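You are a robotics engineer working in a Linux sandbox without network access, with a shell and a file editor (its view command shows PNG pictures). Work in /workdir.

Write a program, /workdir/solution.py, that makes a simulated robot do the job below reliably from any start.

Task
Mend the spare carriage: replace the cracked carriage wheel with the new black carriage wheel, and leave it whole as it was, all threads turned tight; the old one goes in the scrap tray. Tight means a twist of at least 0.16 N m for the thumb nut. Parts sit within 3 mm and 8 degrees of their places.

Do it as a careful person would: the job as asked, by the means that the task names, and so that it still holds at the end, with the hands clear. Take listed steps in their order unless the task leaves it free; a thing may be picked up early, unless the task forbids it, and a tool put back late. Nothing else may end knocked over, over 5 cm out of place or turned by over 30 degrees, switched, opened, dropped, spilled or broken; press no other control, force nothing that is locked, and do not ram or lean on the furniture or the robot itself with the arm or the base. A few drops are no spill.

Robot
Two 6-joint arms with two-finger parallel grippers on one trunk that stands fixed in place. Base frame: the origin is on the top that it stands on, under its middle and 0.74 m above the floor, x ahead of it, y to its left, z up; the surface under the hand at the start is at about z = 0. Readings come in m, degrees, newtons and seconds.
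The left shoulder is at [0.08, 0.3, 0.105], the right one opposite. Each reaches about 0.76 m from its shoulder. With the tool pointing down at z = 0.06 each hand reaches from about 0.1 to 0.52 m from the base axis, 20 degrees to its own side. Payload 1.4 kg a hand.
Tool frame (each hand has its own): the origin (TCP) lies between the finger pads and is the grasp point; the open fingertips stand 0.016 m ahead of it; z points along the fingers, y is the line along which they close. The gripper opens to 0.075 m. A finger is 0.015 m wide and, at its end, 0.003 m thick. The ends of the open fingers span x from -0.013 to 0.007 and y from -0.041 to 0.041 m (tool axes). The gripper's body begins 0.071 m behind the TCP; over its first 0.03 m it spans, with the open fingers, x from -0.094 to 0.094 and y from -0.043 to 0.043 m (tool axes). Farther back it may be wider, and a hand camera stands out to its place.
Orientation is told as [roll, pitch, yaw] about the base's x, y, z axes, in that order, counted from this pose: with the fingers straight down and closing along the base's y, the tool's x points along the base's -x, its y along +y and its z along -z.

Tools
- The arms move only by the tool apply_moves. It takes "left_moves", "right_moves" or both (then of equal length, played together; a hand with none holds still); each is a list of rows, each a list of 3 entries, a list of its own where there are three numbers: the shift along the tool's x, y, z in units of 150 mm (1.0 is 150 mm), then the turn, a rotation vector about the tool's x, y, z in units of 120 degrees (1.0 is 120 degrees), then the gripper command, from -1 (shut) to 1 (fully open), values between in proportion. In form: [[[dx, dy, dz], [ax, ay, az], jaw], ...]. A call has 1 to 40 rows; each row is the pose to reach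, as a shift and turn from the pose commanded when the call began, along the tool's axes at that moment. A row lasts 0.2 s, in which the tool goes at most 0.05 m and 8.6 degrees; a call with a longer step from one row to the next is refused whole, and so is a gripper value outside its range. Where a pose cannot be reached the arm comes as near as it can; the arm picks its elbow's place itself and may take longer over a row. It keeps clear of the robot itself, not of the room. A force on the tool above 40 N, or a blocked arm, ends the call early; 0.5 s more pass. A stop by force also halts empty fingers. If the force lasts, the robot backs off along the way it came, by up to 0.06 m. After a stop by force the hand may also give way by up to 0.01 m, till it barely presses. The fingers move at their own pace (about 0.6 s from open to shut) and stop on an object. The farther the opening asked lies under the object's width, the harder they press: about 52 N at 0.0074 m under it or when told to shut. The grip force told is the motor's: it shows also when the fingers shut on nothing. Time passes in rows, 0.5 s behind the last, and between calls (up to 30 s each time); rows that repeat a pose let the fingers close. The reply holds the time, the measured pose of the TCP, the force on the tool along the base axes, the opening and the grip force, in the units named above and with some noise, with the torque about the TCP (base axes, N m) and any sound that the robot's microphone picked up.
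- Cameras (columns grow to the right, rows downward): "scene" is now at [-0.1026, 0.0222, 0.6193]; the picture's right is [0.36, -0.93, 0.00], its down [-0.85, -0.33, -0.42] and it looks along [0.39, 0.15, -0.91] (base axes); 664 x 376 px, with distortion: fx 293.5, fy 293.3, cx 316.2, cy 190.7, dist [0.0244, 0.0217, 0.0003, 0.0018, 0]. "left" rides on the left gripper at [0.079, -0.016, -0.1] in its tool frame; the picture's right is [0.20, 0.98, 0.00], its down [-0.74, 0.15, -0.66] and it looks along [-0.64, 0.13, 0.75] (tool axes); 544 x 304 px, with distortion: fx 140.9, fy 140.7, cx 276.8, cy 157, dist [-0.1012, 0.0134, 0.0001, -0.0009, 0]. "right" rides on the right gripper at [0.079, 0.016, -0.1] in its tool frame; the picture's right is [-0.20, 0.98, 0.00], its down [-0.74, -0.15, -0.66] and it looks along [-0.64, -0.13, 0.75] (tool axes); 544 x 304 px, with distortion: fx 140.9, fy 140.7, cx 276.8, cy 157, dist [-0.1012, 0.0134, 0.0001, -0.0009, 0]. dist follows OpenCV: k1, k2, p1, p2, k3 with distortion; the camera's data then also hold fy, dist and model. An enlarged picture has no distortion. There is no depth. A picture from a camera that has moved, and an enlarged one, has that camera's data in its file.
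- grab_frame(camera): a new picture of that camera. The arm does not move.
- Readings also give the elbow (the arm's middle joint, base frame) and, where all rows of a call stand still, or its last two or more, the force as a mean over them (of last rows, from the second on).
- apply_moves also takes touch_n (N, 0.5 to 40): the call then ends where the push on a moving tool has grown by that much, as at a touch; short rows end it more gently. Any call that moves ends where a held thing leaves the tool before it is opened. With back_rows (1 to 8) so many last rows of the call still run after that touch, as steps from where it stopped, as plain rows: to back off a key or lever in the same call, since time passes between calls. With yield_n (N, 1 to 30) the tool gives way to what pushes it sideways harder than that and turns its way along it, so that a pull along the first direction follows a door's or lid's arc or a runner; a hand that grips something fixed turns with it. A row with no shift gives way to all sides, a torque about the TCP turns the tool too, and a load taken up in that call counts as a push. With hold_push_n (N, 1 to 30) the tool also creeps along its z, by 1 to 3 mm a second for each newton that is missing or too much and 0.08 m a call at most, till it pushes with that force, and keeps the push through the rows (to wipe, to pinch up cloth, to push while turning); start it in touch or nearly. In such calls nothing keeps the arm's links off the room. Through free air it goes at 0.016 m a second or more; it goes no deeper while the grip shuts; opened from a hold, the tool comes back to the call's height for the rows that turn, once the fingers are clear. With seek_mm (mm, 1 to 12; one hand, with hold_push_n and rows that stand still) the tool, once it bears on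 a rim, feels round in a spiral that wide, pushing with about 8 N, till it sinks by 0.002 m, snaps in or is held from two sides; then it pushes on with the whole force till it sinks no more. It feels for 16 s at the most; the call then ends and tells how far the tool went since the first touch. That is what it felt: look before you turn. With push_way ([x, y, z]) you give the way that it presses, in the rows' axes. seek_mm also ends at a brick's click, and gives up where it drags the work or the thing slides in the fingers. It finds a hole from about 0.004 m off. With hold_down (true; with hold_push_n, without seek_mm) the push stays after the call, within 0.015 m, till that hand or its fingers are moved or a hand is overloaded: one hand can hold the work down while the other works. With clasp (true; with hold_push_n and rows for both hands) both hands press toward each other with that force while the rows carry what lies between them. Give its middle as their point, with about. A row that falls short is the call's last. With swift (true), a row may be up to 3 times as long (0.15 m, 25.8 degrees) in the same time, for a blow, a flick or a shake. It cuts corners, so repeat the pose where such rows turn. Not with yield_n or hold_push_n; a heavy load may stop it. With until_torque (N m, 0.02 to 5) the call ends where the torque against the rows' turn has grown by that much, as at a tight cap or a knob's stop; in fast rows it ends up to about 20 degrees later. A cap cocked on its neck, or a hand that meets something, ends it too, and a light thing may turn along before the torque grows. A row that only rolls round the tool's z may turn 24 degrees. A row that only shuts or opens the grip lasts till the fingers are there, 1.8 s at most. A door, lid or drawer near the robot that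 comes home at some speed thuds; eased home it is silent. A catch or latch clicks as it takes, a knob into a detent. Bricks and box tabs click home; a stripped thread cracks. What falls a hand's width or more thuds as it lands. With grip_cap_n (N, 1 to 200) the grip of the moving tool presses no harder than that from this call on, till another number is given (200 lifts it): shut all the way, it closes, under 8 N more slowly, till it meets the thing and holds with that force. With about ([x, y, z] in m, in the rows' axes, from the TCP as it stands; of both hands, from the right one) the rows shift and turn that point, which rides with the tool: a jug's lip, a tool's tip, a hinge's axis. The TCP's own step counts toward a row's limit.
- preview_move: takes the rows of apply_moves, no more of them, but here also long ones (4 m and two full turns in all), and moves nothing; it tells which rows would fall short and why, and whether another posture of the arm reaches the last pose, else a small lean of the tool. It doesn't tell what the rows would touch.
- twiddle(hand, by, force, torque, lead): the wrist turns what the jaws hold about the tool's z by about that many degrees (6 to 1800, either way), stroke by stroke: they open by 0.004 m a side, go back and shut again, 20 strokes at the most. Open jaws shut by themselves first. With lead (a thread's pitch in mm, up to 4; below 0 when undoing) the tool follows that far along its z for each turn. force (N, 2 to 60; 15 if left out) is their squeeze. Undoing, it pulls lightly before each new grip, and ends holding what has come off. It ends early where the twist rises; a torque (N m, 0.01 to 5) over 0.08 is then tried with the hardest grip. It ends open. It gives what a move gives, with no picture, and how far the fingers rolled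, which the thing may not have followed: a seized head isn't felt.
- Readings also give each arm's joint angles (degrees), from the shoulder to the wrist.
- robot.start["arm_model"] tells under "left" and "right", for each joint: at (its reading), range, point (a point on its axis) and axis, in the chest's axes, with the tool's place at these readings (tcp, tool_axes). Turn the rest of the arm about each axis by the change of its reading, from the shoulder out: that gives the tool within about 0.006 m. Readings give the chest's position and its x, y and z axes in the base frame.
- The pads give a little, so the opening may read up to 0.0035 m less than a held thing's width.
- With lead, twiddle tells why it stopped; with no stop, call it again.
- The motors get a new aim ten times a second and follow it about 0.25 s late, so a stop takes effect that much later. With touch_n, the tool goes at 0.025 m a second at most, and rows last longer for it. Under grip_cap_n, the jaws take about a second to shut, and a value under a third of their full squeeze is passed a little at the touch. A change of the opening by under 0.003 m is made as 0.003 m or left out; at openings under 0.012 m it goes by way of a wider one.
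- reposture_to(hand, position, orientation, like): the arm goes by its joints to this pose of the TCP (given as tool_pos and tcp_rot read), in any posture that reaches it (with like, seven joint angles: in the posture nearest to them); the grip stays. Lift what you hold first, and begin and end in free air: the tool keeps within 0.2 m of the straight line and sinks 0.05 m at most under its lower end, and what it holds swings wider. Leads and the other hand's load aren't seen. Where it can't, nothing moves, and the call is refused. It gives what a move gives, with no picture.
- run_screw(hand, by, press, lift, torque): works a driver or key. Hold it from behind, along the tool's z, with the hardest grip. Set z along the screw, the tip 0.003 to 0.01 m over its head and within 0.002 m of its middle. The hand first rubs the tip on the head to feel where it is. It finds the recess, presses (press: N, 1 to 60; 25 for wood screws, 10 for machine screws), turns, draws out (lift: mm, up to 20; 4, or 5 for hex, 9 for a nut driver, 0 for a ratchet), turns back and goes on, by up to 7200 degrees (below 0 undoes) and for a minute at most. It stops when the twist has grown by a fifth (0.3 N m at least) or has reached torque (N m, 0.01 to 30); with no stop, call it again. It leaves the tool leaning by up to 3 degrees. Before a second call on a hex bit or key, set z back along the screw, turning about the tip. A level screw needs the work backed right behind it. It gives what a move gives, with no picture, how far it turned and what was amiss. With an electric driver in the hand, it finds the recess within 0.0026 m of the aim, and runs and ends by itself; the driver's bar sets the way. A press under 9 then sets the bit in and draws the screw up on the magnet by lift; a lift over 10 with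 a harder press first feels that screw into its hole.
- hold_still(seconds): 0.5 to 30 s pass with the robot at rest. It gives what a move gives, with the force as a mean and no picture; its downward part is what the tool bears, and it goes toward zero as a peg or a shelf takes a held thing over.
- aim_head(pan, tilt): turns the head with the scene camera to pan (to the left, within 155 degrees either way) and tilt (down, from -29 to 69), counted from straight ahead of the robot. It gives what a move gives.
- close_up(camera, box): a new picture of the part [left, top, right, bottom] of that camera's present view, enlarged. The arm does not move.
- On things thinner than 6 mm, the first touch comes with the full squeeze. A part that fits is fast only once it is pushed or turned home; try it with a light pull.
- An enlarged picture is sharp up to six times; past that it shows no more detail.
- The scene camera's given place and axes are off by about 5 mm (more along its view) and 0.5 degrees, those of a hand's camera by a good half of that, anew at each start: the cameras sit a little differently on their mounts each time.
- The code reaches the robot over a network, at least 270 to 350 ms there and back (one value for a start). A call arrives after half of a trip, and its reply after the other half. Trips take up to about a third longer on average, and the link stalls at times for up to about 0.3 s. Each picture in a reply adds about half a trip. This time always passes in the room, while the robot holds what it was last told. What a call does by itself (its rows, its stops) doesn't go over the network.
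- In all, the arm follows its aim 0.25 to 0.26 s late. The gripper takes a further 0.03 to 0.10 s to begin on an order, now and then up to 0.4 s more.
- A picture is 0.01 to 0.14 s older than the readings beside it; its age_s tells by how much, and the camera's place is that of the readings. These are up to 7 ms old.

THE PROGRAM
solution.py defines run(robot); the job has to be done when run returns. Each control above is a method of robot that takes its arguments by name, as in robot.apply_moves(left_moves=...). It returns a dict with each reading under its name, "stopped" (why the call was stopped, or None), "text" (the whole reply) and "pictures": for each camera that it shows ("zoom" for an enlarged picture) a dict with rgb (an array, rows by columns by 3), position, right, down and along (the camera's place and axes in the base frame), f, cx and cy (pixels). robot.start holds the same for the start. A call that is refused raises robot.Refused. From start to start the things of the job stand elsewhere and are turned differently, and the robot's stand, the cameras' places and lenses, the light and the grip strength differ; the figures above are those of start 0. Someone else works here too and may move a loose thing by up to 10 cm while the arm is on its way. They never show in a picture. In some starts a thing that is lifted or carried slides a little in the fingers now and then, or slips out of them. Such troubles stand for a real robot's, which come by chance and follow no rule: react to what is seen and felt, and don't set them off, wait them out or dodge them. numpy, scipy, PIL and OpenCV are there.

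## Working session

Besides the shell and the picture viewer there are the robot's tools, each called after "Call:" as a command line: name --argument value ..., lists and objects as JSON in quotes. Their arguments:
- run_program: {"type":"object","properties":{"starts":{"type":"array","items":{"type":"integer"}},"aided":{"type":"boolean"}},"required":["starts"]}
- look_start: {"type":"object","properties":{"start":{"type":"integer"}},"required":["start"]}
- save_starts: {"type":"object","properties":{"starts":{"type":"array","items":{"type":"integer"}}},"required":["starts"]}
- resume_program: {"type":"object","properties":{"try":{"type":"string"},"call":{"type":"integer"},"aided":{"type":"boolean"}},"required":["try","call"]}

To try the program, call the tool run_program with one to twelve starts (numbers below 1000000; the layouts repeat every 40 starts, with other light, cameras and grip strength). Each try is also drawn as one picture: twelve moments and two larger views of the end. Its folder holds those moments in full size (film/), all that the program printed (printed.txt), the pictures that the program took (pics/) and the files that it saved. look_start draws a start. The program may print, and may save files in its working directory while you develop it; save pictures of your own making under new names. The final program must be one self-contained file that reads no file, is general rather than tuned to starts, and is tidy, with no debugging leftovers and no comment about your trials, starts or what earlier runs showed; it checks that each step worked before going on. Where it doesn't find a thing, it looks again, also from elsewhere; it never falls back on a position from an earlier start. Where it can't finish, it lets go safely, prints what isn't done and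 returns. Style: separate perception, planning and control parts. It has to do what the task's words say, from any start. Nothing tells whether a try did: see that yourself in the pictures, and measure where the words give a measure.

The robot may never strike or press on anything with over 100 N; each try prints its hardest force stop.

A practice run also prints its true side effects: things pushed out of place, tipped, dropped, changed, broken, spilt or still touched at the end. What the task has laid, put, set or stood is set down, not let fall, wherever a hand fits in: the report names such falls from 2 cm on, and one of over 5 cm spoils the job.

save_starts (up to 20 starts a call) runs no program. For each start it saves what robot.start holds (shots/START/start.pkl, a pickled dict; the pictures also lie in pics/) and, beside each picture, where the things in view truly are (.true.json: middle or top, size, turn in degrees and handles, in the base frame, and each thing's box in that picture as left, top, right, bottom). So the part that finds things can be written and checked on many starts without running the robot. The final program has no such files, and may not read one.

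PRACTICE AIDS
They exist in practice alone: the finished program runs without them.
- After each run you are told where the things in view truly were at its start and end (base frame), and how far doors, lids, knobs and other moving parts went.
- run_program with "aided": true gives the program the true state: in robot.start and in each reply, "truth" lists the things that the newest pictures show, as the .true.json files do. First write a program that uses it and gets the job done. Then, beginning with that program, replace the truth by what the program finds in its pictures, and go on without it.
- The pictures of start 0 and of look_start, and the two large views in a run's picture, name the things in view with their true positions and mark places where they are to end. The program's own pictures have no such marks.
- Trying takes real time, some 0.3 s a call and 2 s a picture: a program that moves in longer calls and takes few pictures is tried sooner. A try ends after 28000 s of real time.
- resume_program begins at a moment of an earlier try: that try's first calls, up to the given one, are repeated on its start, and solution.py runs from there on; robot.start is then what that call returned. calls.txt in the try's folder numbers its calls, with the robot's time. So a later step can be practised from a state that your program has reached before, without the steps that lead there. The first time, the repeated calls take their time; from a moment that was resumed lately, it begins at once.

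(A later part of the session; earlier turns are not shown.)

```bash
cd /workdir; cat src/f_plan.py; cat dev/trace.py
```

```text
# ======================================================================
# Planning: grips, places and routes
# ======================================================================
# Far places are reached with the fingers leaning outward, near ones with them
# leaning inward, about the line along which they close; the pads then still lie
# flat on an upright part.

LEANS = (0, 5, 10, 15, 20, 25, 30, 35, 40, -10, -20, -30, -40)
MOST_LEAN, ANY_LEAN = 40, sorted(range(-170, 181, 10), key=abs)
YAWS = np.arange(-135, 136, 15)
OVER_POSTS = POST_TOP + 14 * MM


def grip_on(kind, lean, turn=0.0):
    """The tool's pose in a part's frame."""
    angle = np.radians(lean)
    depth = kind.point[2] - kind.tip - 6 * MM * abs(np.sin(angle))
    beyond = depth / np.cos(angle) if abs(lean) <= MOST_LEAN else 3 * MM
    return upright(kind.point, turn) @ spin("y", -lean) @ frame(FINGERS_DOWN) @ shift(z=beyond - FINGERTIP)


def excess_lean(grip):
    """By how much a part stays tipped when it is set down with a grip that leans too far for the table."""
    lean = np.degrees(np.arctan2(grip[0, 2], -grip[2, 2]))
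    return round(lean - np.clip(lean, -MOST_LEAN, MOST_LEAN))


def raised(pose, height):
    return shift(z=height) @ pose


def rise_for(pose, on_post):
    """How far a part is lifted straight up from a pose."""
    return max(OVER_POSTS - pose[2, 3], 0.024) if on_post else 0.04


def finger_points(opening):
    """Points on the fingers' outsides, from the tips up."""
    sections = ((16, -6, 6, 3), (3, -16, 8, 6), (-11, -27, 9, 8.5), (-35, -48, 10, 16), (-60, -70, 12, 25))
    return np.array([(x * MM, side * (opening / 2 + thick * MM), z * MM) for z, x0, x1, thick in sections
                     for x in np.linspace(x0, x1, 3) for side in (1, -1)])


def body_points():
    """Points on the hand's body and camera."""
    grids = [np.linspace(low, high, np.ceil((high - low) / (0.025, 0.025, 0.06)).astype(int)[k] + 1)[:, k]
             for low, high in ((box.hull.min(0), box.hull.max(0)) for box in HAND_BODY[:2]) for k in range(3)]
    return np.array([point for box in (grids[:3], grids[3:]) for point in itertools.product(*box)])


BODY_POINTS = body_points()


class Boxes:
    """The pieces of a model as boxes and cylinders, to keep clear of."""

    def __init__(self, model):
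        self.solids = [(inverse(at @ frame(pos=(piece.hull.min(0) + piece.hull.max(0)) / 2)), np.ptp(piece.hull, axis=0) / 2,
                        piece.round) for piece, at in model if len(piece.hull)]

    def clearance(self, points):
        least = np.full(points.shape[:-1], 1.0)
        for into, half, is_round in self.solids:
            way = np.abs(moved(into, points))
            out = np.stack([np.hypot(way[..., 0], way[..., 1]), way[..., 2]], -1) - half[1:] if is_round else way - half
            least = np.minimum(least, np.linalg.norm(np.maximum(out, 0), axis=-1) + np.minimum(out.max(-1), 0))
        return least


def shortfall(clearance, wanted):
    """By what share the least clearance of each set of points falls short of the wanted one."""
    return np.maximum(0.0, 1.0 - clearance.min(-1) / wanted)


class Transfer:
    """How an arm is to move a part: its grip, and the part's poses at the start and at the end."""

    def __init__(self, cost, grip, start, end):
        self.cost, self.grip, self.start, self.end = cost, grip, start, end


class Strokes:
    """How a nut is to be turned: with what lean, and between which headings (the first is the lower)."""

    def __init__(self, lean, low, high):
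        self.lean, self.low, self.high, self.middle = lean, low, high, (low + high) / 2
        self.grip = grip_on(NUT_KIND, lean)


class Planner:
    """Plans for one arm that handles a part (or none), while the other arm rests."""

    def __init__(self, bench, arm, other, part=None):
        self.bench, self.arm, self.part = bench, arm, part
        self.boxes = Boxes(bench.things(without=part, hollow=True) + TRUNK)
        bones, tool = other.chain.bones(other.rest), other.chain.pose(other.rest)
        self.other = spatial.cKDTree(np.vstack([np.linspace(a, b, 6) for a, b in zip(bones, bones[1:])]
                                               + [moved(tool, BODY_POINTS[::4]), tool[None, :3, 3]]))

    def outward(self, pose):
        return bearing(pose[:2, 3] - self.arm.chain.foot)

    def crowding(self, joints, points):
        """How near the arm comes to the room and to the other arm; 'points' are those of its hand."""
        wrist = self.arm.chain.bones(joints)[:, 3:]
        room = self.bench.room
        near_room = np.concatenate([room.clearance(points), room.clearance(wrist) - LINK_RADIUS], 1)
        near_arm = np.concatenate([self.other.query(points[:, ::3])[0], self.other.query(wrist)[0] - LINK_RADIUS], 1)
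        return 1.5 * shortfall(near_room, 0.03) + 20.0 * shortfall(near_arm - LINK_RADIUS, 0.03) ** 2

    def grip_costs(self, poses, grip, on_post):
        """The cost of holding the part with a grip at each pose and above it; infinite if that cannot be."""
        tools = np.array(poses) @ grip
        joints, short = self.arm.joints_for(tools, margin=3.0)
        above = self.arm.joints_for(raised(tools, rise_for(poses[0], on_post) - 8 * MM), joints, margin=1.0)[1]
        costs, good = np.full(len(tools), np.inf), (short < 0.3 * MM) & (above < 0.3 * MM)
        if good.any():
            tools, joints = tools[good], joints[good]
            body, fingers = moved(tools, BODY_POINTS), moved(tools, finger_points(self.part.kind.opening))
            near_body = np.minimum(self.boxes.clearance(body), body[..., 2])
            over_support = 6 * MM * UP * (self.part.place == "astray")
            near_fingers = self.boxes.clearance(fingers[:, 12:] if on_post else fingers + over_support)
            costs[good] = (8.0 * shortfall(near_body, 0.02) ** 2 + 8.0 * shortfall(near_fingers, 0.01) ** 2
                           + self.crowding(joints, np.concatenate([body, fingers], 1))
                           + 5.0 * self.arm.chain.stretch(joints) ** 2 + (joints[:, -1] / 90.0) ** 2
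                           + np.where(np.minimum(near_body.min(1), near_fingers.min(1) + 3 * MM) < 3 * MM, np.inf, 0.0))
            for balked in self.bench.balked:
                costs[good] += 6.0 * np.exp(-((pose_error(tools, balked) / spread(0.03, 35.0)) ** 2).sum(1))
        return costs

    def ways_to_hold(self, pose, yaws=YAWS):
        """A round part may be thought of as turned any way; a tipped one as long as its y stays about level."""
        if not self.part.kind.round:
            return [pose]
        if tilt(pose) < 0.01:
            return [upright(pose[:3, 3], self.outward(pose) + yaw) for yaw in yaws]
        ways = [turned_like(pose, spin("y", 90)) @ spin("z", turn) for turn in range(0, 360, 15)]
        return [way for way in ways if abs(way[2, 1]) < 0.2]

    def transfer(self, starts, ends, extra_costs, to_post):
        """The best way from one of the start poses to one of the end poses, or None."""
        best, kind = None, self.part.kind
        leans = ANY_LEAN if kind.round and self.part.place == "astray" else LEANS
        for lean, turn in itertools.product(leans, (0,) if kind.round else (0, 180)):
            grip = grip_on(kind, lean, turn)
            cost = 0.3 * (min(abs(lean), MOST_LEAN) / 10.0) ** 2 + abs(excess_lean(grip)) / 4.0
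            if best is not None and cost > best.cost:
                continue
            taking = self.grip_costs(starts, grip, self.part.place == "carriage")
            way = self.delivery(grip, ends, extra_costs, to_post) if np.isfinite(taking).any() else None
            if way is not None and (best is None or cost + taking.min() + way.cost < best.cost):
                best = Transfer(cost + taking.min() + way.cost, grip, starts[np.argmin(taking)], way.end)
        return best

    def delivery(self, grip, ends, extra_costs, to_post):
        """The best of the end poses for the part when it is held with a grip, or None."""
        ends = np.array(ends) @ self.part.kind.tipped(0 if to_post else excess_lean(grip))
        costs = self.grip_costs(ends, grip, to_post) + extra_costs
        return Transfer(costs.min(), grip, None, ends[np.argmin(costs)]) if np.isfinite(costs.min()) else None

    def vantage(self, spot, yaw, slant):
        """A pose of the tool, with about that yaw and lean, from which its camera looks down on a spot; or None."""
        height = 0.03 if self.bench.over_nest([spot], 0.05) else 0.01
        poses, choices = [upright((*spot[:2], height), self.outward(shift(*spot)) + turn) for turn in YAWS], []
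        for lean in (-10, 0, 10, 20, 30, 45):
            grip = spin("y", -lean) @ frame(FINGERS_DOWN) @ shift(-0.02, 0.0, -0.1)
            costs = self.grip_costs(poses, grip, False) + ((YAWS - yaw) / 40.0) ** 2 + abs(lean - slant) / 10.0
            choices.append((costs.min(), poses[np.argmin(costs)] @ grip))
        cost, tool = min(choices, key=lambda choice: choice[0])
        return tool if np.isfinite(cost) else None

    def strokes(self):
        """The best lean and span for turning the part, a nut, on its post, or None."""
        seat = self.bench.carriage @ self.part.seat
        poses, choices = self.ways_to_hold(seat), []
        for lean in LEANS[:6]:
            costs = self.grip_costs(poses, grip_on(NUT_KIND, lean), True)
            for steps in (3, 4, 6, 8, 10, 12):
                spans = np.lib.stride_tricks.sliding_window_view(costs, steps + 1)
                totals = 0.6 * spans.mean(1) + 0.4 * spans.max(1) + 0.3 * (lean / 10.0) ** 2 + 24.0 / steps
                choices += [(total, lean, k, k + steps) for k, total in enumerate(totals)]
        cost, lean, low, high = min(choices)
        return Strokes(lean, *(self.outward(seat) + YAWS[[low, high]])) if np.isfinite(cost) else None

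    def places_in_tray(self, yaws=YAWS[5:-5:2]):
        """Poses on the tray's floor, and their costs; tipping the part gives the hand more reach."""
        offsets = [(x * 24 * MM, y * 15 * MM) for x in (0, -1, 1) for y in (0, -1, 1)]
        ways = [(raised(way, 0.4 * MM * tip) @ self.part.kind.tipped(-tip), 15.0 * np.hypot(*offset) + tip / 3.0)
                for offset in offsets for tip in (0, 7, 14)
                for way in self.ways_to_hold(self.bench.tray.pose @ shift(*offset, TRAY_FLOOR), yaws)]
        return [pose for pose, _ in ways], np.array([cost for _, cost in ways])

    def places_on_table(self, taker, shunned):
        """Poses on bare table, handy for the arm that takes the part from there, and their costs."""
        kind, bench = self.part.kind, self.bench
        spots = bench.room.free_spots(0.6 * kind.radius + 0.012)
        costs = 3.0 * np.linalg.norm(spots - bench.carriage[:3, 3], axis=1)
        for arm in (self.arm, taker):
            reach = np.linalg.norm(spots[:, :2] - arm.chain.foot, axis=1)
            costs += (np.maximum(0.0, np.abs(reach - 0.29) - 0.05) / 0.08) ** 2
        spots, costs = spots[costs < 10.0], costs[costs < 10.0]
        any_way = not kind.round or self.part.place in ("astray", "hand")
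        turns = np.array((0, -30, 30, -60, 60, -90, 90) if any_way else (0, -45, 45))
        poses = np.tile(np.eye(4), (len(spots), len(turns), 1, 1))
        poses[..., :3, :3] = rotations(np.radians(bearing(spots[:, :2] - taker.chain.foot)[:, None] + turns)[..., None] * UP)
        poses[..., :3, 3] = spots[:, None]
        points = moved(poses, kind.footprint)
        keep_off = Boxes(bench.things(without=self.part) + TRUNK + shunned)
        room = np.minimum(keep_off.clearance(points), bench.room.elbow_room_at(points) + 0.01).min(-1)
        costs = costs[:, None] + (turns / 60.0) ** 2 + 4.0 * np.maximum(0.0, 1.0 - room / 0.06) ** 2
        costs[room < 0.02] = np.inf
        chosen = []
        for k in np.argsort(costs.min(1))[:np.isfinite(costs.min(1)).sum()]:
            if len(chosen) < 14 and (np.linalg.norm(spots[chosen] - spots[k], axis=1) > 0.035).all():
                chosen.append(k)
        usable = np.isfinite(costs[chosen])
        return list(poses[chosen][usable]), costs[chosen][usable]

    def route(self, goal, opening, load=()):
        """Postures that lead to a pose of the tool, clear of everything; 'load' are points in the tool's frame."""
        arm, points = self.arm, np.vstack([BODY_POINTS, finger_points(opening), np.reshape(load, (-1, 3))])
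        ends = np.array([arm.joints, arm.joints_for(goal, lever=0.03)[0]])
        tools, routes = arm.tool_at(ends), []
        for height, pull in itertools.product((0.0, 0.11, 0.15, 0.2), (0.0, 0.06, 0.13)):
            corners, away = tools.copy(), tools[:, :2, 3] - arm.chain.foot
            reach = np.linalg.norm(away, axis=1, keepdims=True)
            corners[:, :2, 3] -= unit(away) * np.clip(reach - max(0.2, reach.max() - 2 * pull), 0.0, 2 * pull)
            corners[:, 2, 3] = np.maximum(corners[:, 2, 3], height)
            stops = [ends[0], *arm.joints_for(corners, ends, lever=0.03, margin=1.0)[0], ends[1]]
            postures = np.vstack([np.linspace(a, b, self.rows_between(a, b) + 1)[1:] for a, b in zip(stops, stops[1:])]
                                 + [ends[1]])
            swept = moved(arm.tool_at(postures), points)
            near = np.minimum(self.boxes.clearance(swept), swept[..., 2])
            routes.append((0.05 * len(postures) + (6.0 * shortfall(near, 0.02) ** 2 + self.crowding(postures, swept)).sum(),
                           postures))
        return min(routes, key=lambda item: item[0])[1]

    def rows_between(self, a, b):
        distance, angle = gap(self.arm.chain.pose(a), self.arm.chain.pose(b))
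        return int(np.ceil(max(distance / 0.02, angle / 7.0, np.abs(a - b).max() / 7.0) - 0.02))


import pickle, time, traceback
np.set_printoptions(precision=1,suppress=True,linewidth=220)
_LOG=open('log.txt','w'); _S={'calls':0,'t':0.0,'pic':0,'depth':0,'truth':None,'F':{}}
def log(*a):
    print('%4d %6.1f'%(_S['calls'],_S['t']),'  '*_S['depth'],*[round(float(x),3) if isinstance(x,(float,np.floating)) else x for x in a],file=_LOG,flush=True)
class _Spy:
    def __init__(s,r): s.r=r; s.start=r.start; s.Refused=r.Refused
    def __getattr__(s,name):
        def call(**k):
            _S['calls']+=1
            r=getattr(s.r,name)(**k); _S['t']=r.get('time_s',_S['t'])
            if r.get('truth'): _S['truth']=r['truth']
            for side in ('left','right'):
                if side+'_ft_force' in r: _S['F'][side]=r[side+'_ft_force']
            t=r.get('text',''); 
            if r.get('stopped'): log('!! STOP',name,r['stopped'])
            for l in t.split('\n'):
                if any(w in l.lower() for w in ('sound','heard','thud','crack','click','short')) and 'truth' not in l: log('!! TEXT',l[:200])
            return r
        return call
def _name(x):
    if isinstance(x,Part): return '%s(%s %.1f)'%(x.kind.name,x.place,x.lift*1e3)
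    if isinstance(x,Kind): return x.name
    if isinstance(x,Strokes): return 'S%d/%.0f..%.0f'%(x.lean,x.low,x.high)
    if isinstance(x,Transfer): return 'T(cost %.1f lean %d end %s)'%(x.cost,round(np.degrees(np.arctan2(x.grip[0,2],-x.grip[2,2]))),_name(x.end))
    if isinstance(x,np.ndarray) and x.shape==(4,4): return '[%.1f %.1f %.1f h%.0f t%.1f]'%(*(x[:3,3]*1e3),heading(x),min(tilt(x),180-tilt(x)))
    if isinstance(x,(float,np.floating)): return '%.4g'%x
    if isinstance(x,(int,str,bool)) or x is None: return str(x)
    return ''
def _wrap(cls,name,after=None,enter=True):
    f=getattr(cls,name)
    def g(self,*a,**k):
        if enter: log('>',name,self.arm.side if hasattr(self,'arm') else '',*[n for n in map(_name,a) if n])
        _S['depth']+=enter
        try: r=f(self,*a,**k)
        finally: _S['depth']-=enter
        if after: after(self,r,*a,**k)
        return r
    g.__name__=name; setattr(cls,name,g)
def _save(fit,tag):
    im=np.clip(fit.picture.rgb[:,:,::-1],0,255).astype(np.uint8).copy()
    cs,_=cv2.findContours(fit.covered,cv2.RETR_LIST,cv2.CHAIN_APPROX_SIMPLE); cv2.drawContours(im,cs,-1,(255,0,255),1)
    rows=fit.samples(fit.pose)
    if len(rows):
        px,n=fit.in_picture(rows,fit.pose); off,m=fit.nearest_edges(rows,px,n,2)
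        for p,o,k in zip(px,off,m): cv2.circle(im,(int(p[0]*16),int(p[1]*16)),16,(0,255,0) if k>.3 and abs(o)<1.3 else (0,0,255),-1,cv2.LINE_AA,4)
    cv2.putText(im,'%d %s %.2f %d'%(_S['calls'],tag,fit.share,fit.count),(3,im.shape[0]-5),0,0.5,(0,255,255),1)
    cv2.imwrite('f%04d_%s.jpg'%(_S['calls'],tag),im)
_KINDS=(TRAY_KIND,TOP_PLATE_KIND,NUT_KIND,SPACER_KIND,NEW_WHEEL_KIND,CRACKED_WHEEL_KIND); _FITS=[]
def _fit(self,fit,model,pose,*a,**k):
    tag=next((k.name.replace(' ','')+('' if k.model is model else 'X') for k in _KINDS if k.model[0][0] is model[0][0]),'carriage')
    d=to_twist(inverse(fit.guess)@fit.pose); sd=np.sqrt(np.diag(fit.covariance))
    log('fit',tag,'%.2f'%fit.share,fit.count,*(['q%.2f'%fit.quality()] if tag[-1]=='X' else []),'d',d[:3]*1e3,np.degrees(d[3:]),'sd',sd[:3]*1e3,np.degrees(sd[3:]))
    if fit.share<0.75 or tag not in('carriage','thumbnut'): _save(fit,tag)
def _exam(self,r,robot,kind,spot,known):
    log('examine',kind.name,spot*1e3,'%.2f'%r[0].share,r[0].count,_name(r[1])); _save(r[0],'scene')
def _state(tag):
    def f(self,r,*a,**k):
        arm=self if isinstance(self,Arm) else self.arm
        log(tag,_name(r),'tool',_name(arm.tool),'F',_S['F'].get(arm.side),'T',arm.twist,'o %.1f'%(arm.opening*1e3))
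    return f
def _settle(self,r,tool,*a,**k):
    e=pose_error(self.tool,tool); log('settled',e[:3]*1e3,np.degrees(e[3:]),'sag',self.sag)
def _hold(self,r): log('hold',_name(inverse(self.hold)),'part',_name(inverse(self.bench.carriage)@self.arm.tool@self.hold),'o %.1f'%(self.arm.opening*1e3),'F',_S['F'].get(self.arm.side))
def _room(self,r):
    R=self.bench.room; im=np.dstack([np.clip(R.elbow_room*2500,0,255),np.clip(R.distances[...,10]*1500,0,255),(R.distances[...,10]<0)*255]).astype(np.uint8)
    cv2.imwrite('room%04d.png'%_S['calls'],cv2.resize(im[::-1,::-1],None,fx=4,fy=4,interpolation=0))
def _survey(self,r):
    b=self.bench; log('carriage',_name(b.carriage),'cracked',b.cracked_wheel.seat[:2,3]*1e3,'tray',_name(b.tray.pose),'wheel',_name(b.new_wheel.pose))
    pickle.dump((self.robot.start,b.carriage,b.tray.pose,b.new_wheel.pose,[(v.picture,v.body) for v in self.overviews]) if False else
                dict(carriage=b.carriage,tray=b.tray.pose,wheel=b.new_wheel.pose,dist=b.room.distances.astype(np.float16),elbow=b.room.elbow_room.astype(np.float16)),open('survey.pkl','wb'))
for n in ('take','set_down','fit_on','unscrew','screw_down','close_in','rest','recover','travel','rise'): _wrap(Worker,n)
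_wrap(Worker,'tighten',_state('tightened')); _wrap(Worker,'turn',_state('turned'),False); _wrap(Worker,'swing_back',_state('swung'),False); _wrap(Worker,'pull_free',_state('pulled'),False); _wrap(Eye,'height_over_carriage',lambda s,r,p: log('height %.1f read %.1f'%(r*1e3,s.arm.read[2,3]*1e3)),False); _wrap(Worker,'release',_state('released'),False)
_wrap(Worker,'check_hold',_hold,False); _wrap(Arm,'settle',_settle,False); _wrap(Arm,'press',_state('pressed'),False)
_wrap(Arm,'calibrate',lambda s,r: s.calibrated or log('NOT CALIBRATED',s.side),False)
_wrap(Eye,'fit',_fit,False); _wrap(Eye,'lift_of',lambda s,r,n: log('lift',None if r is None else r*1e3,'believed',n.lift*1e3),False); _wrap(Overview,'examine',_exam,False)
for n in ('remove','scrap','install'): _wrap(Job,n)
def _truths(kind):
    key={'thumb nut':'nut','spacer':'spacer','top plate':'top plate','new wheel':'wheel','cracked wheel':'wheel'}[kind.name]
    return [(t['name'],np.array(t['centre'])*1e3,t.get('tilt')) for t in (_S['truth'] or []) if key in t['name'] and 'centre' in t]
def _seek(s,r,kind,spot,reach):
    log('seek',kind.name,spot*1e3,reach,'->',None if r is None else (moved(r,kind.height/2*UP)*1e3,r[:3,2].round(2).tolist()),'TRUTH',_truths(kind))
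_wrap(Eye,'seek',_seek,False); _wrap(Eye,'sees_on_post',lambda s,r,p: log('on post?',r),False); _wrap(Worker,'look_for',lambda s,r,p,*a: log('looked',_name(p),_name(p.pose)))
_wrap(Eye,'follow',lambda s,r,p: log('follow',r,moved(p.pose,p.kind.height/2*UP)*1e3,p.pose[:3,2].round(2).tolist()),False)
_wrap(Job,'survey',_survey); _wrap(Job,'map_room',_room,False); _wrap(Job,'note',lambda s,r,t: log('!! TROUBLE',str(t)),False)
_send=Arm.send; _D=open('sends.txt','w')
def _send2(self,commands,opening=None,**k):
    before=self.joints; r=_send(self,commands,opening,**k)
    if len(commands) and r:
        import sys
        print(_S['calls'],self.side,sys._getframe(2).f_code.co_name,int(self.jaw==-1),len(commands),*np.r_[before,commands[max(0,len(commands)-3)],commands[-1],self.play,self.sag,self.joints].round(3),file=_D,flush=True)
    return r
Arm.send=_send2
_run=run
def run(robot):
    t=time.process_time()
    try: _run(_Spy(robot))
    except Exception:
        log(traceback.format_exc()); raise
    log('END cpu',time.process_time()-t)
```

```bash
cd /workdir; cat src/g_arm.py; cat dev/show.sh; for s in 25 28 3 32; do echo "=== $s"; grep -E '!!|seek|follow|looked|on post' runs/020_start$s/log.txt | cut -c1-330 | head -70; done | head -0
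```

```text
# ======================================================================
# Control: one arm
# ======================================================================

class Trouble(Exception):
    """A step did not work."""


class Drift:
    """Learns how far the tool truly lies from where it is read.

    A Gaussian process: offsets of the joints, the tool and the base, a part that
    varies smoothly with the posture, and a part that fades as the joints move on.
    """

    JOINT_OFFSETS = np.array([1.0, 1.5, 1.5, 2.0, 2.0, 4.0])
    BY_POSTURE = np.diag(spread(1.2 * MM, 0.2) ** 2)
    FADING = np.diag(spread(0.6 * MM, 0.1) ** 2)
    POSTURE_SPAN = np.array([30.0, 25.0, 35.0, 35.0, 30.0, 80.0])
    MEMORY = 90

    def __init__(self, chain):
        self.chain, self.records, self.travel = chain, [], 0.0

    def causes(self, joints):
        """What each of the steady offsets does to the tool's pose."""
        pose, slopes = self.chain.pose_and_slopes(joints)
        tool = np.zeros_like(slopes)
        tool[..., :3, :3] = tool[..., 3:, 3:] = pose[..., :3, :3]
        base = np.zeros_like(slopes[..., :3]) + np.eye(6)[:, :3] * 6 * MM
        return np.concatenate([slopes * self.JOINT_OFFSETS, tool * spread(2 * MM, 0.7), base], -1)

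    def nearness(self, joints):
        return np.exp(-0.5 * (((self.joints - joints[..., None, :]) / self.POSTURE_SPAN) ** 2).sum(-1))

    def freshness(self, travel):
        return np.exp(-np.abs(self.travels - np.asarray(travel)[..., None]) / 25.0)

    def add(self, joints, error, covariance):
        self.records = self.records[1 - self.MEMORY:] + [(joints, self.travel, error, covariance)]
        self.joints, self.travels, errors, covariances = (np.array(column) for column in zip(*self.records))
        causes = np.vstack(self.causes(self.joints))
        matrix = (causes @ causes.T + np.kron(self.nearness(self.joints), self.BY_POSTURE)
                  + np.kron(self.freshness(self.travels), self.FADING)
                  + linalg.block_diag(*(covariances + np.diag(spread(0.1 * MM, 0.05) ** 2))))
        weights = np.linalg.solve(matrix, errors.ravel())
        self.offsets, self.weights = causes.T @ weights, weights.reshape(-1, 6)

    def error(self, joints):
        if not self.records:
            return np.zeros(np.shape(joints))
        return (self.causes(joints) @ self.offsets + self.nearness(joints) @ self.weights @ self.BY_POSTURE
                + self.freshness(self.travel) @ self.weights @ self.FADING)


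class Arm:
    """Moves one arm in true poses, making up for its joints' friction and its readings' drift."""

    FULL_OPENING, SHUT = 0.075, 0.0
    ROW_SHIFT, ROW_TURN, CALL_ROWS = 0.046, 8.3, 40
    JOINT_PACES = np.array([0.35, 0.3, 0.4, 0.5, 0.8, 1.0])

    def __init__(self, robot, side):
        self.robot, self.side, self.chain = robot, side, Chain(robot.start, side)
        self.drift, self.joints = Drift(self.chain), self.chain.rest
        self.take_reading(robot.start)
        self.aim, self.jaw, self.in_step = self.read, 1.0, False
        self.play, self.sag = np.zeros(6), np.zeros(6)
        self.wide = Picture(robot.start["pictures"][side])
        self.mount, self.calibrated = inverse(self.read) @ self.wide.pose, False
        self.rest = self.chain.aloft(bearing(self.read[:2, 3] - self.chain.foot))

    # ---- state

    def take_reading(self, reply):
        def value(name):
            return reply[self.side + "_" + name]

        self.stopped = reply.get("stopped")
        self.read = frame(Rotation.from_euler("xyz", value("tcp_rot"), degrees=True).as_matrix() @ FINGERS_DOWN,
                          value("tool_pos"))
        self.angles = [float(angle) for angle in value("joint angles")]
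        joints = self.chain.joints_for(self.read, np.array(self.angles)[self.chain.moving])[0]
        self.drift.travel += np.abs(joints - self.joints).sum()
        self.joints, self.opening, self.twist = joints, value("opening"), value("torque")[2]

    @property
    def tool(self):
        """The true pose of the tool, as far as it is known."""
        return corrected(self.read, self.drift.error(self.joints))

    @property
    def camera(self):
        return self.tool @ self.mount

    def tool_at(self, joints):
        return corrected(self.chain.pose(joints), self.drift.error(joints))

    def joints_for(self, tool, seed=None, **options):
        """The joint readings that bring the tool truly to a pose, and how far they fall short."""
        joints, short = self.chain.joints_for(tool, seed, **options)
        for _ in range(2 if self.drift.records else 0):
            joints, short = self.chain.joints_for(corrected(tool, -self.drift.error(joints)), joints, **options)
        return joints, short

    def postures_for(self, tools):
        """Postures for a series of poses, each reached from the one before."""
        postures = [self.joints]
        for first in range(0, len(tools), 4):
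            postures += list(self.joints_for(np.array(tools[first:first + 4]), postures[-1])[0])
        return postures[1:]

    def lag(self, joints):
        """How far each joint trails its command; it grows with the weight that the joint bears."""
        reach = np.linalg.norm(self.chain.pose(joints)[:2, 3] - self.chain.foot)
        shoulder, elbow = (np.interp(reach, (0.2, 0.33, 0.43, 0.55), lags)
                           for lags in ((0.7, 0.97, 1.22, 1.6), (0.75, 0.8, 1.05, 1.1)))
        return np.array([0.38, shoulder, elbow, 0.75, 0.6, 0.7])

    # ---- commands: lists of joint postures, one a row

    def lead(self, postures):
        """Commands that take the joints through postures, each ahead of its joint by the joint's lag."""
        commands, last, lag = [], self.joints, self.lag(postures[-1])
        for joints in postures:
            self.play = np.clip(self.play + 8.0 * (joints - last), -lag, lag)
            commands.append(joints + self.play)
            last = joints
        return commands

    def paced(self, postures, pace):
        """The way through postures in rows in which the wrist turns by 'pace' at most, the heavy joints by less."""
        way = np.array([self.joints, *postures])
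        times = np.r_[0.0, np.cumsum((np.abs(np.diff(way, axis=0)) / (pace * self.JOINT_PACES)).max(1))]
        rows = np.linspace(0.0, times[-1], int(times[-1]) + 2)[1:]
        return np.array([np.interp(rows, times, angles) for angles in way.T]).T

    def tremor(self, end, rows, first=None):
        """Commands that shake off the joints' friction with a fading tremor at a posture, or on the way to it."""
        first = end if first is None else first
        sizes = np.linspace(2.8, 0.7, rows) * (-1) ** np.arange(rows)
        sizes[0] /= 2
        shares = np.minimum(1.0, np.arange(1, rows + 1) / (0.6 * rows))
        swing, self.play = self.lag(end) * (1, 1, -1, -1, 1, 1), np.zeros(6)
        return [first + share * (end - first) + size * swing for share, size in zip(shares, sizes)] + [end]

    def send(self, commands, opening=None, **options):
        """Set the fingers, then play the commands. False if the robot stopped early."""
        if len(commands) and not self.in_step:
            if opening is not None:
                self.send([], opening)
            self.get_in_step()
        poses, last, pace = [], self.aim, 3 if options.get("swift") else 1
        if opening is not None:
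            self.jaw = float(np.clip(2 * opening / self.FULL_OPENING - 1, -1, 1))
            poses.append(last)
        for pose in self.chain.pose(np.array(commands) + self.sag) if len(commands) else ():
            distance, angle = gap(last, pose)
            parts = int(max(distance / self.ROW_SHIFT, angle / self.ROW_TURN) / pace) + 1
            poses += [between(last, pose, k / parts) for k in range(1, parts + 1)]
            last = pose
        for first in range(0, len(poses), self.CALL_ROWS):
            batch = poses[first:first + self.CALL_ROWS]
            twists = [to_twist(inverse(self.aim) @ pose).round(7) for pose in batch]
            moves = [[(twist[:3] / 0.15).tolist(), (np.degrees(twist[3:]) / 120).tolist(), self.jaw] for twist in twists]
            reply = self.robot.apply_moves(**{self.side + "_moves": moves}, **options)
            self.take_reading(reply)
            self.aim = batch[-1]
            if self.stopped or "out of reach" in reply["text"]:
                self.aim, self.play, self.in_step = self.read, np.zeros(6), False
                return not self.stopped and first + self.CALL_ROWS >= len(poses)
        return True

    def get_in_step(self):
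        """Give the arm an absolute command where it stands, so that later relative ones are exact."""
        aim = self.read
        angles = Rotation.from_matrix(aim[:3, :3] @ FINGERS_DOWN).as_euler("xyz", degrees=True)
        try:
            self.take_reading(self.robot.reposture_to(hand=self.side, position=aim[:3, 3].tolist(),
                                                      orientation=angles.tolist(), like=self.angles))
        except self.robot.Refused:
            return
        self.aim, self.in_step = aim, not self.stopped

    # ---- moves

    def move(self, commands, opening=None, **options):
        """A move that is meant to run to its end."""
        if not self.send(commands, opening, **options):
            raise Trouble(self.stopped or "a pose is out of reach")

    def line(self, tool, pace=6 * MM, start=None):
        """Postures along a straight line; 'pace' is the way of one row."""
        start = self.tool if start is None else start
        distance, angle = gap(start, tool)
        rows = int(max(distance / pace, angle / 6.0)) + 1
        return self.postures_for([between(start, tool, k / rows) for k in range(1, rows + 1)])

    def glide(self, tool, pace=6 * MM, start=None, opening=None):
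        self.move(self.lead(self.line(tool, pace, start)), opening)

    def settle(self, tool, rows=12):
        """In free air, go to a pose and come to rest there; learns how the joints hang back."""
        postures = self.line(tool)
        self.move(self.lead(postures) + self.tremor(postures[-1], rows))
        miss = postures[-1] - self.joints
        if np.abs(miss).max() > 2.0:
            self.in_step = False
        else:
            self.sag = np.clip(self.sag + 0.35 * np.clip(miss, -0.6, 0.6), -1.5, 1.5)

    def press(self, tool, start, rows=20):
        """Tremble on the way to a pose that may lie beyond what the hand touches."""
        first, end = self.postures_for([start, tool])
        self.move(self.tremor(end, rows, first))

    # ---- the hand camera

    def close_up(self, points, margin=10):
        """An enlarged picture round points given in the camera's frame."""
        points = points[points[:, 2] > 0.25 * np.linalg.norm(points, axis=1)]
        if not len(points):
            raise Trouble("the thing to look at is out of the hand camera's view")
        return close_up(self.robot, self.side, self.wide, points, margin)

    def calibrate(self):
        """Find how the camera sits on the hand from the fingertips' outlines."""
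        if not self.calibrated:
            guess = inverse(self.mount)
            tips = np.array([(0.0, side * self.opening / 2, z) for side in (1, -1) for z in (-10 * MM, FINGERTIP)])
            fit = Fit(self.close_up(moved(guess, tips), 14), make_fingertips(self.opening), guess, spread(4 * MM, 0.3))
            if fit.solve(30, scales=(0.96, 1.0, 1.04)).share > 0.85:
                self.mount, self.calibrated = inverse(fit.pose), True

    def learn_pose(self, fit, thing, doubt=np.zeros(6)):
        """Take in a fit of a thing whose pose is known up to a doubt: it tells where the tool truly is."""
        tool = thing @ inverse(fit.pose) @ inverse(self.mount)
        lever = moved(inverse(thing), tool[:3, 3])
        spreading = np.kron(np.eye(2), thing[:3, :3]) @ np.block(
            [[np.eye(3), np.cross(np.eye(3), lever).T], [np.zeros((3, 3)), np.eye(3)]])
        covariance = 2.0 * fit.covariance + np.diag(doubt ** 2)
        self.drift.add(self.joints, pose_error(tool, self.read), spreading @ covariance @ spreading.T)
#!/bin/bash
# usage: show.sh rundir [from_call [to_call]] : condensed log
awk -v a=${2:-0} -v b=${3:-99999} '$1>=a && $1<=b' $1/log.txt | grep -v "fit carriage 0.[89]\|settled\|> rest\|> travel\|> rise\|> close_in\|fit [a-z]* 0.[789]\|fit [a-z]* 1.00" | awk '!(/turned True/ && / T -?0\.[01]/)' | sed 's/  */ /g' | cut -c1-150
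```

```bash
cd /workdir; for s in 25; do echo "=== $s"; grep -E '!!|seek|follow|looked|on post' runs/020_start$s/log.txt | sed -e 's/  */ /g; s/array//g; s/thumb nut/nut/g' | cut -c1-260 | head -90; done
```

```text
=== 25
 23 30.9 !! PLAN wheel left T(cost 1.6 lean 15 end [387.6 158.4 20.0 h-23 t0.0]) carriage
 87 183.8 !! INJECT drop of nut at [-32.4 1.2]
 94 191.5 on post? False
 99 191.5 seek nut [393.9 151.1 82.5] 0.06 -> (([415.2, 125.6, 59.2]), [-0.0, -0.0, -1.0]) TRUTH [('nut', ([415., 117., 59.]), 180), ('nut', ([479., 133., 60.]), 0), ('nut', ([406., 59., 60.]), 0)]
 99 191.5 looked nut(astray 7.5) [415.2 125.6 66.2 h177 t0.1]
 101 203.2 follow True [418.4 125.1 57.1] [0.01, -0.0, -1.0]
 103 205.5 follow True [419.2 123.5 57.3] [0.01, 0.0, -1.0]
 105 210.3 follow False [419.2 123.5 57.3] [0.01, 0.0, -1.0]
 105 210.3 !! TROUBLE the nut is not where it was
 109 217.3 on post? False
 114 217.3 seek nut [419.1 123.5 64.3] 0.06 -> (([414.4, 125.8, 59. ]), [-0.0, -0.01, -1.0]) TRUTH [('nut', ([415., 117., 59.]), 180), ('nut', ([479., 133., 60.]), 0), ('nut', ([406., 59., 60.]), 0)]
 114 217.3 looked nut(astray 7.5) [414.4 125.8 66.0 h-178 t0.3]
 116 229.9 follow True [417.3 124.4 57.1] [0.01, -0.01, -1.0]
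 118 232.1 follow True [416.7 121.9 55.6] [0.01, -0.0, -1.0]
 125 252.3 !! TEXT left hand out of reach, approached as far as the arm can: row 32 (row 32: joint 4 at its end (1 is at the shoulder); short by 0.007 m and 2.0 degrees)
 125 252.3 !! TROUBLE the nut has left the fingers
 135 261.9 seek nut [324.4 261.5 80. ] 0.06 -> None TRUTH [('nut', ([234., 189., 7.]), 180), ('nut', ([297., 302., 61.]), 4), ('nut', ([377., 236., 68.]), 4)]
 135 261.9 looked nut(lost 7.5) [324.4 261.5 80.0 h120 t88.5]
 146 278.5 seek nut [230.6 197.5 0. ] 0.03 -> (([231.1, 199.3, 10.3]), [0.0, 0.01, -1.0]) TRUTH [('nut', ([234., 189., 7.]), 180), ('nut', ([297., 302., 61.]), 4), ('nut', ([377., 236., 68.]), 4)]
 146 278.5 looked nut(astray 7.5) [231.1 199.2 17.3 h-171 t0.7]
 147 289.0 !! STOP apply_moves stopped in row 15 (left hand): the force on the tool passed its limit at 40 N (the readings are from after the stop); the commanded pose is now the measured one
 147 289.0 !! TROUBLE stopped in row 15 (left hand): the force on the tool passed its limit at 40 N (the readings are from after the stop); the commanded pose is now the measured one
 151 295.4 follow False [231.1 199.3 10.3] [0.0, 0.01, -1.0]
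 151 295.4 !! TROUBLE the nut is not where it was
 157 299.7 seek nut [231.1 199.2 17.3] 0.06 -> (([229.4, 197.4, 4.2]), [0.03, 0.01, 1.0]) TRUTH [('nut', ([234., 189., 7.]), 180), ('nut', ([269., 329., 60.]), 0), ('nut', ([354., 269., 60.]), 0)]
 157 299.7 looked nut(table 7.5) [229.2 197.3 0.0 h15 t0.0]
 157 299.7 !! RESULT b nut:1(136s)
 166 325.2 !! INJECT drop of nut at [ 44.4 -50.1]
 174 335.5 on post? False
 179 335.5 seek nut [413.1 65.3 76.7] 0.06 -> None TRUTH [('nut', ([412., 55., 7.]), 180), ('nut', ([269., 329., 60.]), 0), ('nut', ([354., 269., 60.]), 0)]
 179 335.5 looked nut(lost 7.5) [413.1 65.3 76.7 h-48 t3.8]
 196 361.8 on post? False
 201 361.8 seek nut [413.1 65.3 76.7] 0.1 -> None TRUTH [('nut', ([412., 55., 7.]), 180), ('nut', ([269., 329., 60.]), 0), ('nut', ([354., 269., 60.]), 0)]
 201 361.8 looked nut(lost 7.5) [413.1 65.3 76.7 h-48 t3.8]
 205 370.7 on post? False
 210 370.7 seek nut [416.7 130.4 0. ] 0.1 -> None TRUTH [('nut', ([412., 55., 7.]), 180), ('nut', ([269., 329., 60.]), 0), ('nut', ([354., 269., 60.]), 0)]
 210 370.7 looked nut(lost 7.5) [413.1 65.3 76.7 h-48 t3.8]
 216 381.0 seek nut [402. 306. 0.] 0.035 -> None TRUTH [('nut', ([412., 55., 7.]), 180), ('nut', ([269., 329., 60.]), 0), ('nut', ([354., 269., 60.]), 0)]
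 216 381.0 looked nut(lost 7.5) [413.1 65.3 76.7 h-48 t3.8]
 222 388.9 seek nut [590.4 280.4 0. ] 0.06 -> None TRUTH [('nut', ([412., 55., 7.]), 180), ('nut', ([269., 329., 60.]), 0), ('nut', ([354., 269., 60.]), 0)]
 222 388.9 looked nut(lost 7.5) [413.1 65.3 76.7 h-48 t3.8]
 228 398.3 seek nut [306. 378. 0.] 0.035 -> None TRUTH [('nut', ([412., 55., 7.]), 180), ('nut', ([269., 329., 60.]), 0), ('nut', ([354., 269., 60.]), 0)]
 228 398.3 looked nut(lost 7.5) [413.1 65.3 76.7 h-48 t3.8]
 264 453.1 !! TROUBLE the nut is not found
 268 458.1 on post? False
 273 458.1 seek nut [413.1 65.3 76.7] 0.06 -> None TRUTH [('nut', ([412., 55., 7.]), 180), ('nut', ([269., 329., 60.]), 0), ('nut', ([354., 269., 60.]), 0)]
 273 458.1 looked nut(lost 7.5) [413.1 65.3 76.7 h-48 t3.8]
 290 485.5 on post? False
 295 485.5 seek nut [413.1 65.3 76.7] 0.1 -> None TRUTH [('nut', ([412., 55., 7.]), 180), ('nut', ([269., 329., 60.]), 0), ('nut', ([354., 269., 60.]), 0)]
 295 485.5 looked nut(lost 7.5) [413.1 65.3 76.7 h-48 t3.8]
 299 495.9 on post? False
 304 495.9 seek nut [416.7 130.4 0. ] 0.1 -> None TRUTH [('nut', ([412., 55., 7.]), 180), ('nut', ([269., 329., 60.]), 0), ('nut', ([354., 269., 60.]), 0)]
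 304 495.9 looked nut(lost 7.5) [413.1 65.3 76.7 h-48 t3.8]
 310 506.3 seek nut [402. 306. 0.] 0.035 -> None TRUTH [('nut', ([412., 55., 7.]), 180), ('nut', ([269., 329., 60.]), 0), ('nut', ([354., 269., 60.]), 0)]
 310 506.3 looked nut(lost 7.5) [413.1 65.3 76.7 h-48 t3.8]
 316 513.5 seek nut [590.4 280.4 0. ] 0.06 -> None TRUTH [('nut', ([412., 55., 7.]), 180), ('nut', ([269., 329., 60.]), 0), ('nut', ([354., 269., 60.]), 0)]
 316 513.5 looked nut(lost 7.5) [413.1 65.3 76.7 h-48 t3.8]
 322 523.9 seek nut [306. 378. 0.] 0.035 -> None TRUTH [('nut', ([412., 55., 7.]), 180), ('nut', ([269., 329., 60.]), 0), ('nut', ([354., 269., 60.]), 0)]
 322 523.9 looked nut(lost 7.5) [413.1 65.3 76.7 h-48 t3.8]
 358 578.9 !! TROUBLE the nut is not found
 362 583.8 on post? False
 367 583.8 seek nut [413.1 65.3 76.7] 0.06 -> None TRUTH [('nut', ([412., 55., 7.]), 180), ('nut', ([269., 329., 60.]), 0), ('nut', ([354., 269., 60.]), 0)]
 367 583.8 looked nut(lost 7.5) [413.1 65.3 76.7 h-48 t3.8]
 384 611.0 on post? False
 389 611.0 seek nut [413.1 65.3 76.7] 0.1 -> None TRUTH [('nut', ([412., 55., 7.]), 180), ('nut', ([269., 329., 60.]), 0), ('nut', ([354., 269., 60.]), 0)]
 389 611.0 looked nut(lost 7.5) [413.1 65.3 76.7 h-48 t3.8]
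 393 621.7 on post? False
 398 621.7 seek nut [416.7 130.4 0. ] 0.1 -> None TRUTH [('nut', ([412., 55., 7.]), 180), ('nut', ([269., 329., 60.]), 0), ('nut', ([354., 269., 60.]), 0)]
 398 621.7 looked nut(lost 7.5) [413.1 65.3 76.7 h-48 t3.8]
 404 632.3 seek nut [402. 306. 0.] 0.035 -> None TRUTH [('nut', ([412., 55., 7.]), 180), ('nut', ([269., 329., 60.]), 0), ('nut', ([354., 269., 60.]), 0)]
 404 632.3 looked nut(lost 7.5) [413.1 65.3 76.7 h-48 t3.8]
 410 640.1 seek nut [590.4 280.4 0. ] 0.06 -> None TRUTH [('nut', ([412., 55., 7.]), 180), ('nut', ([269., 329., 60.]), 0), ('nut', ([354., 269., 60.]), 0)]
 410 640.1 looked nut(lost 7.5) [413.1 65.3 76.7 h-48 t3.8]
 416 649.9 seek nut [306. 378. 0.] 0.035 -> None TRUTH [('nut', ([412., 55., 7.]), 180), ('nut', ([269., 329., 60.]), 0), ('nut', ([354., 269., 60.]), 0)]
 416 649.9 looked nut(lost 7.5) [413.1 65.3 76.7 h-48 t3.8]
 451 704.0 !! TROUBLE the nut is not found
 455 709.0 on post? False
 460 709.0 seek nut [413.1 65.3 76.7] 0.06 -> None TRUTH [('nut', ([412., 55., 7.]), 180), ('nut', ([269., 329., 60.]), 0), ('nut', ([354., 269., 60.]), 0)]
 460 709.0 looked nut(lost 7.5) [413.1 65.3 76.7 h-48 t3.8]
 477 736.7 on post? False
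 482 736.7 seek nut [413.1 65.3 76.7] 0.1 -> None TRUTH [('nut', ([412., 55., 7.]), 180), ('nut', ([269., 329., 60.]), 0), ('nut', ([354., 269., 60.]), 0)]
 482 736.7 looked nut(lost 7.5) [413.1 65.3 76.7 h-48 t3.8]
 486 746.8 on post? False
 491 746.8 seek nut [416.7 130.4 0. ] 0.1 -> None TRUTH [('nut', ([412., 55., 7.]), 180), ('nut', ([269., 329., 60.]), 0), ('nut', ([354., 269., 60.]), 0)]
 491 746.8 looked nut(lost 7.5) [413.1 65.3 76.7 h-48 t3.8]
 497 758.0 seek nut [402. 309. 0.] 0.035 -> None TRUTH [('nut', ([412., 55., 7.]), 180), ('nut', ([269., 329., 60.]), 0), ('nut', ([354., 269., 60.]), 0)]
 497 758.0 looked nut(lost 7.5) [413.1 65.3 76.7 h-48 t3.8]
 503 765.2 seek nut [590.4 280.4 0. ] 0.06 -> None TRUTH [('nut', ([412., 55., 7.]), 180), ('nut', ([269., 329., 60.]), 0), ('nut', ([354., 269., 60.]), 0)]
 503 765.2 looked nut(lost 7.5) [413.1 65.3 76.7 h-48 t3.8]
 509 775.0 seek nut [306. 378. 0.] 0.035 -> None TRUTH [('nut', ([412., 55., 7.]), 180), ('nut', ([269., 329., 60.]), 0), ('nut', ([354., 269., 60.]), 0)]
```

```bash
cd /workdir; awk '$1>=87 && $1<=126' runs/020_start25/log.txt | sed 's/  */ /g' | cut -c1-190; ls runs/020_start25 | head -5; ls runs/020_start25/f01[01]*
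```

```text
 87 183.8 !! INJECT drop of thumb nut at [-32.4 1.2]
 89 186.9 > recover left
 91 189.3 > remove thumb nut(lost 7.5)
 91 189.3 > rest right
 91 189.3 > look_for left thumb nut(lost 7.5) 0.06 [396.0 150.2 132.0 h156 t10.0]
 91 189.3 > travel left [396.0 150.2 132.0 h156 t10.0] 0.075
 93 191.5 fit carriage 0.96 346 d [-1.4 0.3 -0.3] [ 0.4 0.7 -0.8] sd [0.2 0.1 0.2] [0.2 0.4 0.1]
 94 191.5 fit thumbnut 0.19 12 d [ -0.2 0. -10.3] [-0.2 -1.3 0. ] sd [0.4 0.3 1. ] [1.4 1.6 0. ]
 94 191.5 lift None believed 7.5
 94 191.5 on post? False
 96 191.5 fit thumbnutX 0.68 43 q0.68 d [0.2 0.3 0.3] [2. 1.8 0.1] sd [0.5 0.2 0.8] [ 1.1 1. 19.9]
 97 191.5 fit thumbnutX 0.47 24 q0.47 d [ 0.8 0.4 -1. ] [ 0.2 2.5 -6.1] sd [3.4 0.4 2.7] [3.2 5.3 6.3]
 98 191.5 fit thumbnutX 0.67 34 q0.67 d [ 1.6 -0.6 -0.9] [-1.4 -2.7 -0.7] sd [0.6 0.5 1.3] [ 2.1 1.8 19.2]
 99 191.5 fit thumbnutX 0.52 26 q0.52 d [ 1.1 -0.1 -0.7] [-1.2 0.4 0. ] sd [2.9 0.9 2.3] [4. 6.5 7.8]
 99 191.5 seek thumb nut [393.9 151.1 82.5] 0.06 -> (array([415.2, 125.6, 59.2]), [-0.0, -0.0, -1.0]) TRUTH [('thumb nut', array([415., 117., 59.]), 180), ('thumb nut', array([479., 133., 60
 99 191.5 looked thumb nut(astray 7.5) [415.2 125.6 66.2 h177 t0.1]
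 99 191.5 > rest right
 99 191.5 > take left thumb nut(astray 7.5) T(cost 26.7 lean -120 end [314.6 255.2 13.8 h49 t80.0])
 99 191.5 > close_in left thumb nut(astray 7.5) [11.3 0.0 2.5 h0 t60.0] [415.2 125.6 66.2 h137 t0.1]
 99 191.5 > travel left [406.9 133.3 103.7 h137 t60.0] 0.047
 101 203.2 fit thumbnut 0.86 74 d [-3.2 -0.3 2.1] [ 0. -0.7 -0. ] sd [0.5 0.3 0.1] [0.3 0.3 0. ]
 101 203.2 follow True [418.4 125.1 57.1] [0.01, -0.0, -1.0]
 103 205.5 fit thumbnut 0.73 47 d [-0.9 -1.6 -0.2] [-0.2 0.1 -0. ] sd [0.7 0.6 0.1] [0.4 0.3 0. ]
 103 205.5 follow True [419.2 123.5 57.3] [0.01, 0.0, -1.0]
 104 210.3 settled [-1.3 0.1 -3.1] [0.2 0.5 0. ] sag [ 0. -0.2 -0.2 -0. -0. 0. ]
 105 210.3 fit thumbnut 0.57 32 d [-0.2 -0.6 -0.6] [ 1.3 -1.4 -0. ] sd [1. 0.8 0.2] [0.6 0.8 0. ]
 105 210.3 follow False [419.2 123.5 57.3] [0.01, 0.0, -1.0]
 105 210.3 !! TROUBLE the thumb nut is not where it was
 105 210.3 > recover left
 105 210.3 > rise left 0.03372 0.005
 106 213.1 > recover right
 106 213.1 > remove thumb nut(lost 7.5)
 106 213.1 > rest right
 106 213.1 > look_for left thumb nut(lost 7.5) 0.06 [404.5 118.5 130.8 h-161 t20.0]
 106 213.1 > travel left [404.5 118.5 130.8 h-161 t20.0] 0.075
 108 217.3 fit carriage 0.94 298 d [2. 1.4 0.3] [-0.2 0.2 -0.2] sd [0.2 0.2 0.2] [0.2 0.2 0.1]
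 109 217.3 fit thumbnut 0.05 3 d [ 0. -0. 1.5] [0.2 0.1 0. ] sd [0.4 0.4 0.5] [1.9 1.9 0. ]
 109 217.3 lift None believed 7.5
 109 217.3 on post? False
 111 217.3 fit thumbnutX 0.63 50 q0.63 d [-0.2 0.2 -0. ] [0. 0. 0.1] sd [0.5 0.4 0.6] [ 0.8 0.7 19.9]
 112 217.3 fit thumbnutX 0.74 39 q0.74 d [ 0.9 1. -1.4] [ 0.8 -0.6 -4.2] sd [1.9 1.1 2.5] [ 1.6 1.2 12.3]
 113 217.3 fit thumbnutX 0.32 24 q0.32 d [ 1.5 1.1 -0.8] [ 0.1 -2.6 4.6] sd [1. 2.5 2.6] [6.2 3.7 7.6]
 114 217.3 fit thumbnutX 0.35 19 q0.35 d [ 1.3 0.2 -1.3] [-3.9 -0.4 -4.8] sd [2.6 2.3 2. ] [3.2 6. 6.1]
 114 217.3 seek thumb nut [419.1 123.5 64.3] 0.06 -> (array([414.4, 125.8, 59. ]), [-0.0, -0.01, -1.0]) TRUTH [('thumb nut', array([415., 117., 59.]), 180), ('thumb nut', array([479., 133., 
 114 217.3 looked thumb nut(astray 7.5) [414.4 125.8 66.0 h-178 t0.3]
 114 217.3 > rest right
 114 217.3 > take left thumb nut(astray 7.5) T(cost 27.0 lean -120 end [314.6 255.2 13.8 h49 t80.0])
 114 217.3 > close_in left thumb nut(astray 7.5) [11.3 0.0 2.5 h0 t60.0] [414.4 125.8 66.0 h136 t0.3]
 114 217.3 > travel left [406.2 133.6 103.5 h137 t60.2] 0.047
 116 229.9 fit thumbnut 0.81 70 d [-2.8 -1.5 1.9] [ 0.5 -0.8 -0. ] sd [0.4 0.4 0.1] [0.3 0.3 0. ]
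 116 229.9 follow True [417.3 124.4 57.1] [0.01, -0.01, -1.0]
 118 232.1 fit thumbnut 0.69 44 d [ 0.7 -2.5 1.5] [-0.6 0.1 -0. ] sd [0.6 0.6 0.1] [0.4 0.3 0. ]
 118 232.1 follow True [416.7 121.9 55.6] [0.01, -0.0, -1.0]
 119 237.0 settled [ 0.2 0.1 -0.1] [ 0.1 -0.2 0. ] sag [ 0. -0.2 -0.2 0.1 -0. 0.1]
 121 238.8 fit thumbnut 0.46 18 d [ 1.6 0.2 -1.9] [ 0.1 -1.4 -0. ] sd [2.4 0.4 0.4] [0.6 1.1 0. ]
 122 238.8 fit thumbnut 0.31 15 d [-1.9 -0.3 5.6] [ 0.2 -4.9 -0. ] sd [5.1 0.5 0.2] [0.7 1.5 0. ]
 123 242.6 > set_down left [314.6 255.2 13.8 h49 t80.0] table
 123 242.6 > travel left [314.4 255.0 70.2 h-131 t39.9]
 123 242.6 > rise left 0.01806 0.003
 125 252.3 !! TEXT left hand out of reach, approached as far as the arm can: row 32 (row 32: joint 4 at its end (1 is at the shoulder); short by 0.007 m and 2.0 degrees)
 125 252.3 !! TROUBLE the thumb nut has left the fingers
 125 252.3 > recover left
calls.txt
f0003_scene.jpg
f0004_scene.jpg
f0005_scene.jpg
f0094_thumbnut.jpg
runs/020_start25/f0103_thumbnut.jpg
runs/020_start25/f0105_thumbnut.jpg
runs/020_start25/f0109_thumbnut.jpg
runs/020_start25/f0111_thumbnutX.jpg
runs/020_start25/f0112_thumbnutX.jpg
runs/020_start25/f0113_thumbnutX.jpg
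runs/020_start25/f0114_thumbnutX.jpg
runs/020_start25/f0118_thumbnut.jpg
```

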